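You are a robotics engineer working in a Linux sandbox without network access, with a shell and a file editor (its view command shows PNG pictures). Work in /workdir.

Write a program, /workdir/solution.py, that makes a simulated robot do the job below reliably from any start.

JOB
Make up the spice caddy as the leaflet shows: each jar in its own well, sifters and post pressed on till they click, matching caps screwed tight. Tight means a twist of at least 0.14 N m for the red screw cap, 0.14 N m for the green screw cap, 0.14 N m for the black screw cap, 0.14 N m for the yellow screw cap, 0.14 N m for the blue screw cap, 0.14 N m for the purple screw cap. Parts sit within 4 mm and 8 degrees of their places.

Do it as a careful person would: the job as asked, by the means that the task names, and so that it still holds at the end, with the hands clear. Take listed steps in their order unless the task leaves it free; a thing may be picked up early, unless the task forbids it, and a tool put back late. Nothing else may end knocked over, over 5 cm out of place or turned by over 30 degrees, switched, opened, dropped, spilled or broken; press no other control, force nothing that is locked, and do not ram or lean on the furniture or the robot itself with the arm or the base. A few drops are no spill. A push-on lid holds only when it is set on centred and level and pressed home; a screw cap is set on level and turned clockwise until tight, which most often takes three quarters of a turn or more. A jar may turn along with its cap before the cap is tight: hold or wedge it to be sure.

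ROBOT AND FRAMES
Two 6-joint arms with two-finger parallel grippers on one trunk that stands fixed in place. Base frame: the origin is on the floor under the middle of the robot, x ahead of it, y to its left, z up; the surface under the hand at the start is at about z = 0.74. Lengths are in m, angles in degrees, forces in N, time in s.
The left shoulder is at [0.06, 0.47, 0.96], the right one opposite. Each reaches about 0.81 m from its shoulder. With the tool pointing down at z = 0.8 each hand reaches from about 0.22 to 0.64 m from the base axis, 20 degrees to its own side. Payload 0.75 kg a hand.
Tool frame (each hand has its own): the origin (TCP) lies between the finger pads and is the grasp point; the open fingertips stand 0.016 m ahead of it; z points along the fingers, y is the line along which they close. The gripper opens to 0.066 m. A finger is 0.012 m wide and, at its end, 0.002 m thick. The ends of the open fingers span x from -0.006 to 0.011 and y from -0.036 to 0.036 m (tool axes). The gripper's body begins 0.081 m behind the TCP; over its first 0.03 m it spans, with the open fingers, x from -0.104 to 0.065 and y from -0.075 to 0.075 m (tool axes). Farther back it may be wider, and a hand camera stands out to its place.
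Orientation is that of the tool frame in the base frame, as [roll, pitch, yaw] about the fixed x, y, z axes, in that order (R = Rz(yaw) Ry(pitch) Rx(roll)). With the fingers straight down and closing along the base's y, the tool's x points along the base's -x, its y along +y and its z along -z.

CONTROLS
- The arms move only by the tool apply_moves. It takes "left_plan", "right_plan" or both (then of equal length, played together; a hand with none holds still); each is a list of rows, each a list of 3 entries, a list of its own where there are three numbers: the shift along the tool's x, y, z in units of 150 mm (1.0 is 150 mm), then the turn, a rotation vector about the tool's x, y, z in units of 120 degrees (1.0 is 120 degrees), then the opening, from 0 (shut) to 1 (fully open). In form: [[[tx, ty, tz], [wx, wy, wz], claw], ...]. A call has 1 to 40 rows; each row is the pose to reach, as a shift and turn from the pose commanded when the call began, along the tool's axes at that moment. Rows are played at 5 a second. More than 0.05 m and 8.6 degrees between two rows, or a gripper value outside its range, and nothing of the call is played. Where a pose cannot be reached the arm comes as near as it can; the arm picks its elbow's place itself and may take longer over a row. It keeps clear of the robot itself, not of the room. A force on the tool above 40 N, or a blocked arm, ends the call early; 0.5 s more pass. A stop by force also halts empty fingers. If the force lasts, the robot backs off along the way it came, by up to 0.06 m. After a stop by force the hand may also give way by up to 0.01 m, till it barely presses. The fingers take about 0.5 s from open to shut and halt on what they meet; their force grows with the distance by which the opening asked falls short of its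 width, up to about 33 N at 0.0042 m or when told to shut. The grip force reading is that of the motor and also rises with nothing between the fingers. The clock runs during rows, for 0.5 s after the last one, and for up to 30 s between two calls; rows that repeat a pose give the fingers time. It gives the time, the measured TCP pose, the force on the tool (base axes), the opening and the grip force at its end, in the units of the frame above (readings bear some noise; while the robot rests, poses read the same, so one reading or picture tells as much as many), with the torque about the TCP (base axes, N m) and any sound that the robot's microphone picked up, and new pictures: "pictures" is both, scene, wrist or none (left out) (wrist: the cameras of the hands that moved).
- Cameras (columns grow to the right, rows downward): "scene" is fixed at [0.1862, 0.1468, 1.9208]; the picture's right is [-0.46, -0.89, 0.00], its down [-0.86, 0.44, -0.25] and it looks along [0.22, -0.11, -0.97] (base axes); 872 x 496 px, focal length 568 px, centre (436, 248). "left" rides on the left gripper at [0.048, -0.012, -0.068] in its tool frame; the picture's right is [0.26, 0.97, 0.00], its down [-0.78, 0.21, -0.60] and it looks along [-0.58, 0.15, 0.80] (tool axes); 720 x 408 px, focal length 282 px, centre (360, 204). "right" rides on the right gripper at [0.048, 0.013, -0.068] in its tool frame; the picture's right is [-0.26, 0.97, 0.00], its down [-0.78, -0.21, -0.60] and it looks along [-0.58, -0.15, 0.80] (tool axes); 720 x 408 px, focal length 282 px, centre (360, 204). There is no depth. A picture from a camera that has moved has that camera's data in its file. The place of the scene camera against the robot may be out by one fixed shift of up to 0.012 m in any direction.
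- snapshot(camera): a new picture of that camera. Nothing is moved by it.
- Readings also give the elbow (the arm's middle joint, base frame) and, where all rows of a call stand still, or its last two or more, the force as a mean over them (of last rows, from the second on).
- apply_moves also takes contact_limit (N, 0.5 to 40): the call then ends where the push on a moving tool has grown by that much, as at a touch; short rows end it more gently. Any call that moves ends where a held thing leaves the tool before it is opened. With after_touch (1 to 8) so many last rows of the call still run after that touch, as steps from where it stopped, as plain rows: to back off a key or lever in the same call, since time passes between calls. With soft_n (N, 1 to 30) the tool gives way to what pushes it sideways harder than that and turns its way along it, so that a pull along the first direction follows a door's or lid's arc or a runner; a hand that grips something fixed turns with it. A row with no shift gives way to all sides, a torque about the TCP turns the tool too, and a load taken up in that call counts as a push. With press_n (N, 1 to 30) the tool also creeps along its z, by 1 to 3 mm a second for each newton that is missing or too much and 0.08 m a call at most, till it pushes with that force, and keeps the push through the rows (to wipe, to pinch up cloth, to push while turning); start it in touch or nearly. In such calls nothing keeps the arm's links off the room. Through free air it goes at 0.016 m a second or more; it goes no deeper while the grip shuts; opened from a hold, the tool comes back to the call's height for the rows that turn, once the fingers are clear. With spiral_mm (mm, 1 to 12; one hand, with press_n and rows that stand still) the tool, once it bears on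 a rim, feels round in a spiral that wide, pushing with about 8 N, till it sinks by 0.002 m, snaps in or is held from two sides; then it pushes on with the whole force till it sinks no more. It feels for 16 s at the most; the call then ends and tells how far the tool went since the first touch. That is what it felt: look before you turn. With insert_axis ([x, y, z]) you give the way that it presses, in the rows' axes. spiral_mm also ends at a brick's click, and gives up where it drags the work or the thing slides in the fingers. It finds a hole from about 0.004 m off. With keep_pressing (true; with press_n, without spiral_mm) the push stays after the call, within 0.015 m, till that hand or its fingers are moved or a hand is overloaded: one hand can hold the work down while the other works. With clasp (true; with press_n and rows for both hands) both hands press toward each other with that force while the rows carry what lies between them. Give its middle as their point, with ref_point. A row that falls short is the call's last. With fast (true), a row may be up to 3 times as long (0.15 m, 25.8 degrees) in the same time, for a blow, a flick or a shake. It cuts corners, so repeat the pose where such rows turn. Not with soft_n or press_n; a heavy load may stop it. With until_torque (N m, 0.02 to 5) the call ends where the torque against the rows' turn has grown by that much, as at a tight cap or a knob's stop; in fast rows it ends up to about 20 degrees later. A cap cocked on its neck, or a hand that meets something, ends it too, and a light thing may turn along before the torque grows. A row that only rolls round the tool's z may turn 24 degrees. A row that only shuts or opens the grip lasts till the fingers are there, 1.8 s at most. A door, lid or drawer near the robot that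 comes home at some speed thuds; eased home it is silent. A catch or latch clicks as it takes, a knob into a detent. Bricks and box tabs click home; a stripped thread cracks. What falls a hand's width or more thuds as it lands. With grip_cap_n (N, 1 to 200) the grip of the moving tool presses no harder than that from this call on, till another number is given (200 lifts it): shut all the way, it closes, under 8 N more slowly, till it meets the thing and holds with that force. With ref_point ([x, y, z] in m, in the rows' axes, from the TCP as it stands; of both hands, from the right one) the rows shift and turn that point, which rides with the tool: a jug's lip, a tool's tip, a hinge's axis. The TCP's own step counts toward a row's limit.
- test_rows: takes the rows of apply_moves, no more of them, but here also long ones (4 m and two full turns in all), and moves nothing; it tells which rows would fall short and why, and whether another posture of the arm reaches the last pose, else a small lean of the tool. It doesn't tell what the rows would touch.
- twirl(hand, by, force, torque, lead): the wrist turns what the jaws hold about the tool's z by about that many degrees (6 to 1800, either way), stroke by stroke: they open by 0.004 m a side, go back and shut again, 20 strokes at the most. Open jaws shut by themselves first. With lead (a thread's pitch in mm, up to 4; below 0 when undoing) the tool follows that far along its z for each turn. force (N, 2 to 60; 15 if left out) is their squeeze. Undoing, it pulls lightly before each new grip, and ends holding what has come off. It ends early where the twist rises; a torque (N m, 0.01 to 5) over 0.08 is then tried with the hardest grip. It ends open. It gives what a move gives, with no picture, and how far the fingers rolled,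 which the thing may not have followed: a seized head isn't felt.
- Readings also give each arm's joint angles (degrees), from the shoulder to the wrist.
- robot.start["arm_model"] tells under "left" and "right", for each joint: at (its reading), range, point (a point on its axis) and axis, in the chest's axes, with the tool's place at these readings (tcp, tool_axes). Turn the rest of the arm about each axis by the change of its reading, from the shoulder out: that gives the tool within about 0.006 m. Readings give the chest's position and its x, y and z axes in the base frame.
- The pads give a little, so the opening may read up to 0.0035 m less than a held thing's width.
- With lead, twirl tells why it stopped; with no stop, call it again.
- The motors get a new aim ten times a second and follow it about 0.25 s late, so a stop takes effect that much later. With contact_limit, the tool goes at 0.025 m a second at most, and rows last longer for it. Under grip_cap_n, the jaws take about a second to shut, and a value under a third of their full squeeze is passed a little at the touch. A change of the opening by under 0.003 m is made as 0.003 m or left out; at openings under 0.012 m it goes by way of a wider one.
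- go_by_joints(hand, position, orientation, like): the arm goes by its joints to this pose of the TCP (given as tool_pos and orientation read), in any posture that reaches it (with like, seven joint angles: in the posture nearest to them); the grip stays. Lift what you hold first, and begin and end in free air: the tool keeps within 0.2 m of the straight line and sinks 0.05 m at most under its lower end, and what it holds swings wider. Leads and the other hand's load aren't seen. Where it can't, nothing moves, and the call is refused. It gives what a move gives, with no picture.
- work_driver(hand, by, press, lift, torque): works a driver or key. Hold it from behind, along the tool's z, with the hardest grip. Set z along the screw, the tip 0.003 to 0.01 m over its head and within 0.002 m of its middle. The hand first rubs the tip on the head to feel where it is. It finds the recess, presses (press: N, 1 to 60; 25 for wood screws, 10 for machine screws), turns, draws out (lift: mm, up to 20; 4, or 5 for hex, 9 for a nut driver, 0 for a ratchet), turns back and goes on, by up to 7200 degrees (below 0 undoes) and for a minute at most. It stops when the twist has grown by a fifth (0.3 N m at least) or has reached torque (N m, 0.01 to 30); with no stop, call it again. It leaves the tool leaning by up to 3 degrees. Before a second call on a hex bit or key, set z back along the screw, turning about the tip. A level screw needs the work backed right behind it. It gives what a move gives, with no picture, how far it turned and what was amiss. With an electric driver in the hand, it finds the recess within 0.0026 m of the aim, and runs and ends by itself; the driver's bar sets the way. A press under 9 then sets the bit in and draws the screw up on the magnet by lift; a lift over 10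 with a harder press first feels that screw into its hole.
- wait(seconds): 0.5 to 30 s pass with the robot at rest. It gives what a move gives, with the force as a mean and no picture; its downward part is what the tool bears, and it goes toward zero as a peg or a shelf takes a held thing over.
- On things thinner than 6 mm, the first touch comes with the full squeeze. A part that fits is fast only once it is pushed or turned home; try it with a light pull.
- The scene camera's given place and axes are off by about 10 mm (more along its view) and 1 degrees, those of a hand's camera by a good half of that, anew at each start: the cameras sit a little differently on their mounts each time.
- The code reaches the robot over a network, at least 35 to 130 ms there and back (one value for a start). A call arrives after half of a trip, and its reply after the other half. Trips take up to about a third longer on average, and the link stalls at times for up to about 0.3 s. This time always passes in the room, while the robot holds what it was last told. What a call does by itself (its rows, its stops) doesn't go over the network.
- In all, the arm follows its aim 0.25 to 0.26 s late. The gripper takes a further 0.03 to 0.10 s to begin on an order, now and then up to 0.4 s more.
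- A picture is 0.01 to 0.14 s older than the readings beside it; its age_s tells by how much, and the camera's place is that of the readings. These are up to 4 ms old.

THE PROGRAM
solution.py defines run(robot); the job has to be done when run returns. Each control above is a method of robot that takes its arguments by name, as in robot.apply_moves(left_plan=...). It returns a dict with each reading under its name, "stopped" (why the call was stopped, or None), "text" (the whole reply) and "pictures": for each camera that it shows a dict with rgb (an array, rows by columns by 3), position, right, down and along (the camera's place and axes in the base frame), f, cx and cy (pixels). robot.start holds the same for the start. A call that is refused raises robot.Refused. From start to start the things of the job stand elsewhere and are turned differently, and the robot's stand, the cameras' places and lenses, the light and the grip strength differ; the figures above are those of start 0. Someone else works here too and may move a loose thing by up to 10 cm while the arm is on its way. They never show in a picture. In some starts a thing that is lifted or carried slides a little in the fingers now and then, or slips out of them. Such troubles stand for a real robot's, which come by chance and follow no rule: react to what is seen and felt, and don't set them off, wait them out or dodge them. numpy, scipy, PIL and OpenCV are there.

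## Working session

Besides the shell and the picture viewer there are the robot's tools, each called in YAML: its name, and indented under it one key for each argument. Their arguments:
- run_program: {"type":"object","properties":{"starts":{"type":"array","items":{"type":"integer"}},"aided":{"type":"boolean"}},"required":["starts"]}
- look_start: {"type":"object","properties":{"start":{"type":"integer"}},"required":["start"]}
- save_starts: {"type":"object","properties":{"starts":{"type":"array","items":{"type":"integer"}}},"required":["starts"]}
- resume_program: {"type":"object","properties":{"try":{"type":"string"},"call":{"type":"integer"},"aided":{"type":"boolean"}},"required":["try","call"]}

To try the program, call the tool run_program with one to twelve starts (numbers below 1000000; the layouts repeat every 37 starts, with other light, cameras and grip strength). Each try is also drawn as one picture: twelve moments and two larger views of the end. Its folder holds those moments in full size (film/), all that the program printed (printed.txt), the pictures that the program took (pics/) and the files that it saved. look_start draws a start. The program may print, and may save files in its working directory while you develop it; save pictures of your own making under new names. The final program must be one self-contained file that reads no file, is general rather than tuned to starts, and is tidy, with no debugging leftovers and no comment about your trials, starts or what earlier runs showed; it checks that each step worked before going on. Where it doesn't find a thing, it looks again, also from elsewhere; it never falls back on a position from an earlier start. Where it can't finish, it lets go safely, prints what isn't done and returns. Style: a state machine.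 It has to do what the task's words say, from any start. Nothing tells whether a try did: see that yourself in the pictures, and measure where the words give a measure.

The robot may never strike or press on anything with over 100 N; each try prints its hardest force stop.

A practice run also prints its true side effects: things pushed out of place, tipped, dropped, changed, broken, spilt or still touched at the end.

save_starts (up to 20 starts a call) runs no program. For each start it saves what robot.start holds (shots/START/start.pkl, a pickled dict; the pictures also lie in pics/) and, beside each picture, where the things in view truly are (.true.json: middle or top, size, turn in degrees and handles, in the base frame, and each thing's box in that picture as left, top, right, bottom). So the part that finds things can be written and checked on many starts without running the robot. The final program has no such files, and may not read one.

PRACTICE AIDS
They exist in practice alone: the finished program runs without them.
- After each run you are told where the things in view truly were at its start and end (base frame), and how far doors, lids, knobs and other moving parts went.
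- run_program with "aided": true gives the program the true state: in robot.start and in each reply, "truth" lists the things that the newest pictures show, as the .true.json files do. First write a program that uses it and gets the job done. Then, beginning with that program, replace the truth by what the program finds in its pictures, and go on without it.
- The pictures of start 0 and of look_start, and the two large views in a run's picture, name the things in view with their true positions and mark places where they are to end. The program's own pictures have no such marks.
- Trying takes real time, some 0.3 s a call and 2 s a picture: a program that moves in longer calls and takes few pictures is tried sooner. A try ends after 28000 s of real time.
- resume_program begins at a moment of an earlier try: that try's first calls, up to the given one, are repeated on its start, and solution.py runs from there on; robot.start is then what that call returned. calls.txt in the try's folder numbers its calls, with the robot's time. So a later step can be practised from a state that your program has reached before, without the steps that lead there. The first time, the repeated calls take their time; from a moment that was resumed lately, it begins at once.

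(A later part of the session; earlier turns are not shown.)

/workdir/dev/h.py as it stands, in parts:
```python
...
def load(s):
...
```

```bash
cd /workdir; cat src/d_find.py dev/tail.py build.py dev/ed.py
```

```text
# ---------------------------------------------------------------- finding parts

def word_poses(view, kind, name, homography):
    """Poses of a part that put its print where a word is seen, given that the word runs level."""
    layout = next(layout for word, layout in prints_of(kind, name) if word == name)[:3]
    pitch, reach = norm(layout[:, 0]), 0.6 * stencil(name)[1][0]
    rays = view.rays(mapped(homography, [(-reach, 0), (reach, 0)]))
    if rays[:, 2].max() > -0.1:
        return []
    first, last = rays / -rays[:, 2:]
    middle = view.camera[:3, 3] + (first + last) * reach * pitch / norm(last - first)
    across, slopes = unit(last - first), rad(np.arange(-45, 136, 3))[:, None]
    downs = np.cos(slopes) * np.cross(across, UP) - np.sin(slopes) * UP
    pixels = view.project(inv(view.camera), np.r_[[middle], middle + downs * pitch])
    miss = norm(pixels[1:] - pixels[0] - homography[:2, 1], axis=1) / norm(homography[:2, 1])
    likely = (miss < 0.35) & (miss <= np.roll(miss, 1)) & (miss < np.roll(miss, -1))
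    if kind != "jar":
        likely &= slopes[:, 0] < rad(50)
    a, b = unit(layout[:, :2].T)
    on_part = inv(frame(np.c_[a, b, np.cross(a, b)], layout[:, 2]))
    return [frame(np.c_[across, down, np.cross(across, down)], middle) @ on_part for down in downs[likely]]


def explained(view, pixel, parts):
    """Whether a print of one of the parts lies at this pixel."""
    spots = [(p.pose @ layout)[:3, 2] for p in parts for _, layout in prints_of(p.kind, p.name)]
    return bool(spots) and norm(view.project(inv(view.camera), spots) - pixel, axis=1).min() < 7


def level_map(view, middle, pitch, half):
    """The map from a level grid round a point to the picture, and which cells are seen well."""
    layout = print_at(middle, (1, 0, 0), (0, 1, 0), pitch)
    homography = view.lens @ inv(view.camera)[:3] @ layout
    x, y, z = middle - view.camera[:3, 3]
    x, y = x + pitch * np.arange(-half[0], half[0] + 1), y + pitch * np.arange(-half[1], half[1] + 1)[:, None]
    ahead = x * view.camera[0, 2] + y * view.camera[1, 2] + z * view.camera[2, 2] > 0
    return homography, ahead & (x * x + y * y < 3 * z * z) & (cut_out(view.free * 255, homography, half) > 250)


def peaks_in(scores, least, apart):
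    """Rows and columns of the local maxima above least, the best first."""
    tops = np.argwhere((scores > least) & (scores >= cv2.dilate(scores, np.ones((apart, apart)))))
    return tops[np.argsort(-scores[tuple(tops.T)])]


def guesses_in(view, kind, name):
    """(score, pixel, pose) for each place in a view where the part's print seems to be."""
    if kind != "sifter":
        if view.words is None:
            view.words = read_words(view.grey)
        return [(score, homography[:2, 2], pose) for score, word, homography in view.words
                if word == name or kind == "caddy" for pose in word_poses(view, kind, word, homography)]
    if view.dots is None:
        middle = np.r_[carry(view.camera, UP * 0.15)[:2], TABLE + SIFTER_TOP + PAD / 2]
        homography, seen = level_map(view, middle, 0.001, (230, 230))
        flat = cut_out(view.grey, homography, (245, 245))
        sheet = cv2.GaussianBlur(np.pad(stencil(DOTS)[0], 10, "edge"), (0, 0), 1.0)
        yaws = rad([0, 11.25, 22.5, 33.75])
        scores = np.array([cv2.matchTemplate(flat, cut_out(sheet, slide(24, 24) @ turn(2, -yaw), (15, 15)),
                                             cv2.TM_CCOEFF_NORMED) * seen for yaw in yaws])
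        view.dots = [(scores[:, row, column].max(), mapped(homography, (column - 230, row - 230)),
                      frame(turn(2, yaws[scores[:, row, column].argmax()]),
                            middle + np.r_[column - 230, row - 230, 0] / 1000 - UP * SIFTER_TOP))
                     for row, column in peaks_in(scores.max(0), 0.6, 25)[:8]]
    return view.dots


def credible(fit):
    """Whether the fit is that of a real part which rests on something."""
    return (fit.witnesses >= 2 and fit.outline > 0.56 and (fit.prints > 0.7 or fit.kind == "post")
            and -0.005 < floor_of(fit.kind, fit.pose) < 0.135)


def find_caddy(view):
    """The fit of the caddy to one view, or None."""
    for _, _, pose in guesses_in(view, "caddy", ""):
        fit = Fit([view], "caddy", "", pose, (25, 10, 3))
        if fit.prints > 2.4:
            return fit
    return None


def find_by_print(views, kind, name, others):
    """The best supported fit of a jar, cap or sifter that is none of the other parts."""
    guesses = sorted(((score, view, pixel, pose) for view in views
                      for score, pixel, pose in guesses_in(view, kind, name)), key=lambda g: -g[0])
    fits, tried = [], 0
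    for _, view, pixel, pose in guesses:
        if not -0.03 < floor_of(kind, pose) < 0.14 or explained(view, pixel, others + fits):
            continue
        fit = Fit([view], kind, name, pose, (4, 3))
        if fit.prints > 0.4:
            tried += 1
            fit = Fit(views, kind, name, fit.pose, (14, 6, 3, 2))
            apart = [norm(centre_of(kind, fit.pose) - centre_of(p.kind, p.pose)) for p in others]
            if credible(fit) and min(apart, default=1) > 0.02:
                fits.append(fit)
        if tried > 12 or (fits and kind == "sifter"):
            break
    return max(fits, key=lambda f: f.support, default=None)


MAP_MIDDLE, MAP_PITCH, MAP_HALF = np.array([0.52, 0.1]), 0.004, (100, 180)


def table_map(views, height, parts, edges=None):
    """Log colours of a level plane: the median of the views, without the parts and cut to the table."""
    layers = []
    for view in views:
        homography, seen = level_map(view, np.r_[MAP_MIDDLE, TABLE + height], MAP_PITCH, MAP_HALF)
        covered = np.zeros_like(view.free)
        for part in parts:
            pixels = view.project(inv(view.camera) @ part.pose, hull_of(part.kind))
            cv2.fillConvexPoly(covered, cv2.convexHull(np.int32(pixels)), 255)
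        layer = np.minimum(cut_out(cv2.blur(view.rgb, (3, 3)), homography, MAP_HALF), 254)
        layer[~seen | (cut_out(covered, homography, MAP_HALF) > 0)] = 255
        layers.append(layer)
    layers = np.sort(layers, 0)
    count = (layers < 255).sum(0, keepdims=True)
    colours = np.take_along_axis(layers, np.maximum(count - 1, 0) // 2, 0)[0]
    blank = count[0, :, :, 0] == 0
    if edges:
        y, x = (np.indices(blank.shape).T * MAP_PITCH + (MAP_MIDDLE - np.multiply(MAP_HALF, MAP_PITCH))[::-1]).T
        blank |= (x < edges[0]) | (y > edges[1] + 0.01) | (y < edges[1] - TABLE_WIDTH + 0.02)
    colours[blank] = np.median(colours[~blank], 0)
    return np.log(np.float32(colours) + 3)


def best_places(image, yaws, score_of, count, apart):
    """The (score, pose on the table) at which score_of peaks on the table map, turned by each yaw."""
    half, maps = (max(MAP_HALF),) * 2, []
    for yaw in yaws:
        to_map = slide(*MAP_HALF) @ turn(2, yaw)
        turned = cv2.warpAffine(image, (to_map @ slide(-half[0], -half[1]))[:2], (2 * half[0] + 1,) * 2,
                                flags=cv2.INTER_LINEAR | cv2.WARP_INVERSE_MAP, borderMode=cv2.BORDER_REPLICATE)
        maps.append(cut_out(score_of(turned), slide(*half) @ turn(2, -yaw), MAP_HALF))
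    best, which = np.max(maps, 0), np.argmax(maps, 0)
    return [(best[row, column],
             frame(turn(2, yaws[which[row, column]]),
                   np.r_[MAP_MIDDLE + (np.array([column, row]) - MAP_HALF) * MAP_PITCH, TABLE]))
            for row, column in peaks_in(best, 0, apart)[:count]]


def patch(image, x, y, size_x, size_y):
    """At each cell, the mean over a rectangle whose middle lies (x, y) m away."""
    x, y, size_x, size_y = np.int32(np.round(np.array([x, y, size_x, size_y]) / MAP_PITCH))
    return np.roll(cv2.blur(image, (size_x | 1, size_y | 1)), (-y, -x), (0, 1))


def find_table_edges(views, parts):
    """The x of the table's front edge and the y of the wall at its left."""
    colours = table_map(views, 0, parts)
    wood = colours[..., 0] - colours[..., 2]
    edges = []
    for axis, sign, low, high, steps in ((0, 1, 0.13, 0.38, np.median(np.diff(wood[70:290], axis=1), 0)),
                                         (1, -1, 0.56, 0.81, np.median(np.diff(wood[:, 50:150], axis=0), 1))):
        places = MAP_MIDDLE[axis] + (np.arange(len(steps)) + 0.5 - MAP_HALF[axis]) * MAP_PITCH
        steps = np.maximum(sign * steps, 1e-6) * ((places > low) & (places < high))
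        top = np.convolve(steps, (1, 1, 1), "same").argmax()
        edges.append(np.average(places[top - 1:top + 2], weights=steps[top - 1:top + 2]))
    return edges


def find_pads(colours):
    """The poses of the mat and the board, which the parts may lie on."""
    def framed(image):
        sides = [patch(image, *(out * (PAD_HALF + 0.005)), *size) - patch(image, *(out * (PAD_HALF - 0.005)), *size)
                 for out in np.r_[np.eye(2), -np.eye(2)] for size in [(1 - abs(out)) * PAD_HALF * 1.8]]
        return sum(np.sqrt(norm(side, axis=2)) for side in sides) / 4
    hues = colours - 0.6 * colours.mean(2, keepdims=True)
    return [pose for score, pose in best_places(hues, rad(np.arange(-21, 22, 1.5)), framed, 2, 111) if score > 0.3]


def find_leaflet(colours):
    """The pose of the middle of the leaflet's lower edge."""
    def pale_behind(image):
        return patch(image, 0.005, 0, 0, 2 * LEAFLET_HALF[1]) - patch(image, -0.005, 0, 0, 2 * LEAFLET_HALF[1])
    places = best_places(colours[..., 2] - 0.7 * colours[..., 0], rad(np.arange(-21, 22, 1.5)), pale_behind, 30, 21)
    return next((pose for _, pose in places if 0.6 < pose[0, 3] < 0.88 and -0.2 < pose[1, 3] < 0.25), None)


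def fit_post(views, guesses):
    """The best fit of the post from some guesses, each taken either way round."""
    about = frame(turn(0, np.pi), UP * POST_TOP)
    for reaches in ((10, 8, 6, 4, 3), (6, 4, 3, 2)):
        best = max((Fit(views, "post", "", pose, reaches) for guess in guesses for pose in (guess, guess @ about)),
                   key=lambda fit: fit.support)
        guesses = [best.pose @ shift(z=along) for along in (-0.005, 0.005)]
    return best


def find_post(views, others, edges):
    """The best supported fit of the post, found as a lying dumbbell that is redder than the table."""
    def dumbbell(image):
        inside = (patch(image, 0, 0, 0.09, 0.012) + patch(image, 0.058, 0, 0.026, 0.026)
                  + patch(image, -0.058, 0, 0.026, 0.026))
        around = sum(patch(image, 0, 0.022 * side, 0.09, 0.008) + patch(image, 0.088 * side, 0, 0.02, 0.026)
                     for side in (1, -1))
        return inside / 3 - around / 4
    colours = table_map(views, 0.022, others, edges)
    redness = colours[..., 0] - colours[..., 1]
    redness = np.clip((redness - np.median(redness) - 0.03) / 0.1, 0, 1)
    for _, place in best_places(redness, rad(np.arange(0, 180, 5)), dumbbell, 3, 9):
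        near = sorted(views, key=lambda v: norm(carry(v.camera, UP * 0.15) - place[:3, 3]))[:10]
        lying = place @ frame(turn(1, np.pi / 2), UP * 0.02)
        best = fit_post(near, [lying @ shift(z=along - POST_TOP / 2) for along in (-0.014, 0, 0.014)])
        if credible(best):
            return best
    return None




# ======== development harness (not part of the final program)
import pickle as _pk, time as _tm, traceback as _tb, resource as _rs
np.set_printoptions(suppress=True, linewidth=220)
_S = dict(n=0, t=0, truth={}, log=None, cases=[], replies=[], room=None)
_COL = dict(zip(SPICES, 'purple blue yellow black green red'.split()))


def _true(kind, name, pose):
    key = {'caddy': 'spice caddy', 'jar': f'square {name.lower()} jar', 'sifter': 'sifter', 'post': 'post'}.get(kind) or _COL[name] + ' screw cap'
    c = carry(pose, UP * .029) if kind == 'caddy' else centre_of(kind, pose)
    ts = [t for t in _S['truth'] if key in t['name']]
    if not ts: return ''
    t = min(ts, key=lambda t: norm(t['centre'] - c))
    return ' err%s tt%d' % (((c - t['centre']) * 1e3).round().astype(int), t['tilt'])


def _fmt(a):
    if isinstance(a, Fit):
        return 'p%.1f/%.1f o%.2f/%d w%d %s t%.1f' % (a.prints, a.prints_due, a.outline, a.edges_due, a.witnesses, centre_of(a.kind, a.pose).round(4), tilt_of(a.pose)) + _true(a.kind, a.name, a.pose) + ' #%d' % getattr(a, 'case', -1)
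    if isinstance(a, Room):
        return '\n' + '\n'.join(f'      {p} {p.centre.round(3)} t{tilt_of(p.pose):.0f}' + _true(p.kind, p.name, p.pose) for p in a.things() if p.kind != 'leaflet')
    return str(a)


def D(*a):
    if a[0] == 'TROUBLE': _S['tr'] = _S.get('tr', 0) + 1
    print(_S['n'], '%.0f' % _S['t'], *map(_fmt, a), file=_S['log'], flush=True)


_vinit = View.__init__
def _vi(s, arm, picture):
    _vinit(s, arm, picture); s.n = _S['n']
View.__init__ = _vi
_bf = best_fit
def best_fit(views, part, priors, reach, spread, axes=None):
    f = _bf(views, part, priors, reach, spread, axes); f.case = len(_S['cases'])
    _S['cases'].append(dict(kind=part.kind, name=part.name, priors=np.array(priors), reach=reach, spread=spread, axes=axes, pose=f.pose,
                            views=[(v.n, v.arm.side, v.read, v.width, v.arm.errors, v.arm.given_mount, v.lens, cv2.imencode('.png', v.free)[1]) for v in views]))
    return f
_jinit = Job.__init__
def _ji(s, robot):
    _jinit(s, robot); _S['job'] = s
Job.__init__ = _ji


class _Rb:
    def __init__(s, r): s.r, s.start, s.Refused = r, r.start, r.Refused
    def apply_moves(s, **k):
        if _tm.time() - _T0 > LIMIT or _S['n'] > STOP or _S.get('tr', 0) > 14: raise TimeoutError('dev limit')
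        r = s.r.apply_moves(**k); _S['n'] += 1; _S['t'] = r['time']
        if r.get('truth'): _S['truth'] = r['truth']
        _S['replies'].append({a: b for a, b in r.items() if a not in ('pictures', 'text')})
        if r.get('heard') or r['stopped']: D('   !!', r.get('heard'), r['stopped'])
        return r


def _dump():
    j = _S['job']; r = j.room
    _pk.dump(dict(cases=_S['cases'], replies=_S['replies'], rooms=_S.setdefault('rooms', [])), open('dump.pkl', 'wb'))


_choose = Job.choose
def choose(s):
    r = s.room
    _S.setdefault('rooms', []).append(dict(n=_S['n'], mapped=s.mapped, parts=[dict(vars(p)) for p in (r.caddy, r.leaflet, *r.loose)], edges=(r.front, r.wall), pads=[p.pose for p in r.pads], at_work=[a.side for a in s.scout.at_work],
                                           arms=[{k: v for k, v in vars(a).items() if k in ('errors', 'given_mount', 'aim', 'bias', 'read', 'claw')} for a in s.arms]))
    _dump()
    return _choose(s)
Job.choose = choose
_run = run
RESUME = None
_T0, LIMIT, STOP = _tm.time(), 4000, 2600


def _restore(s):
    d = [x for x in _pk.load(open(f'/workdir/runs/{RESUME[0]}/dump.pkl', 'rb'))['rooms'] if x['n'] == RESUME[1]][0]; r = s.room
    for p, v in zip((r.caddy, r.leaflet, *r.loose), d['parts']): vars(p).update(v)
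    for a, v in zip(s.arms, d['arms']): vars(a).update(v)
    (r.front, r.wall), r.pads, s.mapped = d['edges'], [Part('pad', pose=p) for p in d['pads']], d['mapped']
    s.scout.at_work = {a for a in s.arms if a.side in d['at_work']}; _S['n'] = RESUME[1]


def run(robot):
    _S['log'] = open('log.txt', 'w'); t0 = _tm.time(); rb = _Rb(robot)
    if RESUME:
        rb.start = dict(rb.start, pictures=_pk.load(open('/workdir/shots/0/start.pkl', 'rb'))['pictures'])
        def _jr(s, robot): _ji(s, robot); _restore(s)
        Job.__init__ = _jr
    try: _run(rb)
    except Exception:
        D(_tb.format_exc()); print(_tb.format_exc()[-600:])
    finally:
        D('END real %.0f cpu %.0f rss %.0f' % (_tm.time() - t0, _tm.process_time(), _rs.getrusage(0).ru_maxrss / 1e3)); _dump()
"""python3 build.py [final | resume TRY CALL]"""
import glob,sys,re
s='\n\n'.join(open(f).read().rstrip()+'\n' for f in sorted(glob.glob('/workdir/src/*.py')))
if 'final' in sys.argv: s=''.join(l for l in s.splitlines(True) if not l.rstrip().endswith('#D'))
else:
    s+=open('/workdir/dev/tail.py').read()
    if 'resume' in sys.argv: s=s.replace('RESUME = None','RESUME = (%r, %s)'%tuple(sys.argv[2:4]))
compile(s,'solution.py','exec');open('/workdir/solution.py','w').write(s);print(len(s.splitlines()),'lines')
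import glob
def sub(f,a,b,n=1):
    f=f if '/' in f else glob.glob(f'/workdir/src/{f}_*.py')[0]
    s=open(f).read();assert s.count(a)>=1 and (n==0 or s.count(a)==n),(f,a,s.count(a));open(f,'w').write(s.replace(a,b))
def cut(f,a,b,new):
    f=f if '/' in f else glob.glob(f'/workdir/src/{f}_*.py')[0]
    s=open(f).read();i=s.index(a);j=s.index(b,i+1) if b else len(s);open(f,'w').write(s[:i]+new+s[j:])
```

```bash
cd /workdir; ls runs | tail -12; grep -h -E "twist|cap grip|screwed|torque" runs/016_start54/log.txt | cut -c1-110 | head -60; python3 - <<'E'
import pickle,numpy as np,glob
np.set_printoptions(suppress=True,precision=2,linewidth=200)
for d in sorted(glob.glob('runs/016_*')):
    D=pickle.load(open(d+'/dump.pkl','rb'))
    for k in (0,1):
        b=np.degrees([r['arms'][k]['bias'] for r in D['rooms']]);print(d,k,b.min(0),b.max(0))
E
```

```text
015_start54
015_start57
015_start60
016_start45
016_start48
016_start54
017_start38
017_start39
017_start45
017_start48
017_start54
017_start6
1395 1598  cap grip 0.0447
1397 1604    !! None stopped in row 12 (left hand): the torque grew by the amount asked; the commanded pose is
1398 1605   twist 58.2 0.9 0.08 0.0447
1399 1606   twist 59.4 1.2 0.35 0.0445
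1400 1606   twist 60.7 1.4 0.4 0.0445
1401 1607   twist 61.8 1.8 0.49 0.0445
1410 1617  screwed onion cap high -1.9 tilt 1.9 True
1424 1638  cap grip 0.0447
1427 1646    !! None stopped in row 5 (left hand): the torque grew by the amount asked; the commanded pose is 
1428 1647   twist 96.5 0.8 0.03 0.0447
1429 1648   twist 97.9 0.9 0.17 0.0447
1430 1648   twist 98.5 1.8 0.38 0.0447
1431 1649   twist 99.8 2.0 0.61 0.0447
1440 1659  screwed onion cap high -4.1 tilt 2.8 True
1536 1774  cap grip 0.0447
1555 1806  cap grip 0.0445
1813 2181  cap grip 0.0445
1829 2209  cap grip 0.0441
1831 2216    !! None stopped in row 12 (left hand): the torque grew by the amount asked; the commanded pose is
1832 2216   twist 56.7 0.2 0.01 0.0441
1833 2217   twist 57.9 0.5 0.12 0.0441
1834 2218   twist 58.9 0.9 0.36 0.0441
1835 2219   twist 60.5 0.8 0.47 0.0441
1844 2228  screwed thyme cap high -4.7 tilt 1.1 True
1918 2320  cap grip 0.0447
1933 2348  cap grip 0.0447
1936 2355    !! None stopped in row 3 (left hand): the torque grew by the amount asked; the commanded pose is 
1937 2356   twist 79.9 0.4 0.13 0.0443
1938 2356   twist 81.0 0.8 0.1 0.0443
1939 2357   twist 82.0 1.3 0.31 0.0443
1940 2358   twist 82.8 2.0 0.73 0.0445
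1949 2369  screwed paprika cap high -5.3 tilt 0.4 True
runs/016_start45 0 [-0.48 -0.88 -1.34 -0.94 -0.63 -1.14] [0.58 1.08 0.88 1.5  0.43 0.69]
runs/016_start45 1 [-0.37 -1.13 -0.61 -1.03 -0.68 -1.64] [0.73 0.69 1.43 1.99 0.37 1.03]
runs/016_start48 0 [-0.41 -1.25 -0.57 -1.04 -0.82 -0.38] [0.61 0.08 1.14 0.21 0.31 0.66]
runs/016_start48 1 [-0.77 -1.01 -1.62 -0.21 -0.49 -2.  ] [0.41 1.02 0.43 2.6  0.86 0.46]
runs/016_start54 0 [-0.39 -0.9  -0.64 -0.63 -0.61 -0.4 ] [0.51 0.35 0.71 0.89 0.4  0.86]
runs/016_start54 1 [-0.46 -1.1  -0.56 -0.29 -0.74 -0.79] [0.33 0.5  0.91 1.45 0.51 0.41]
```

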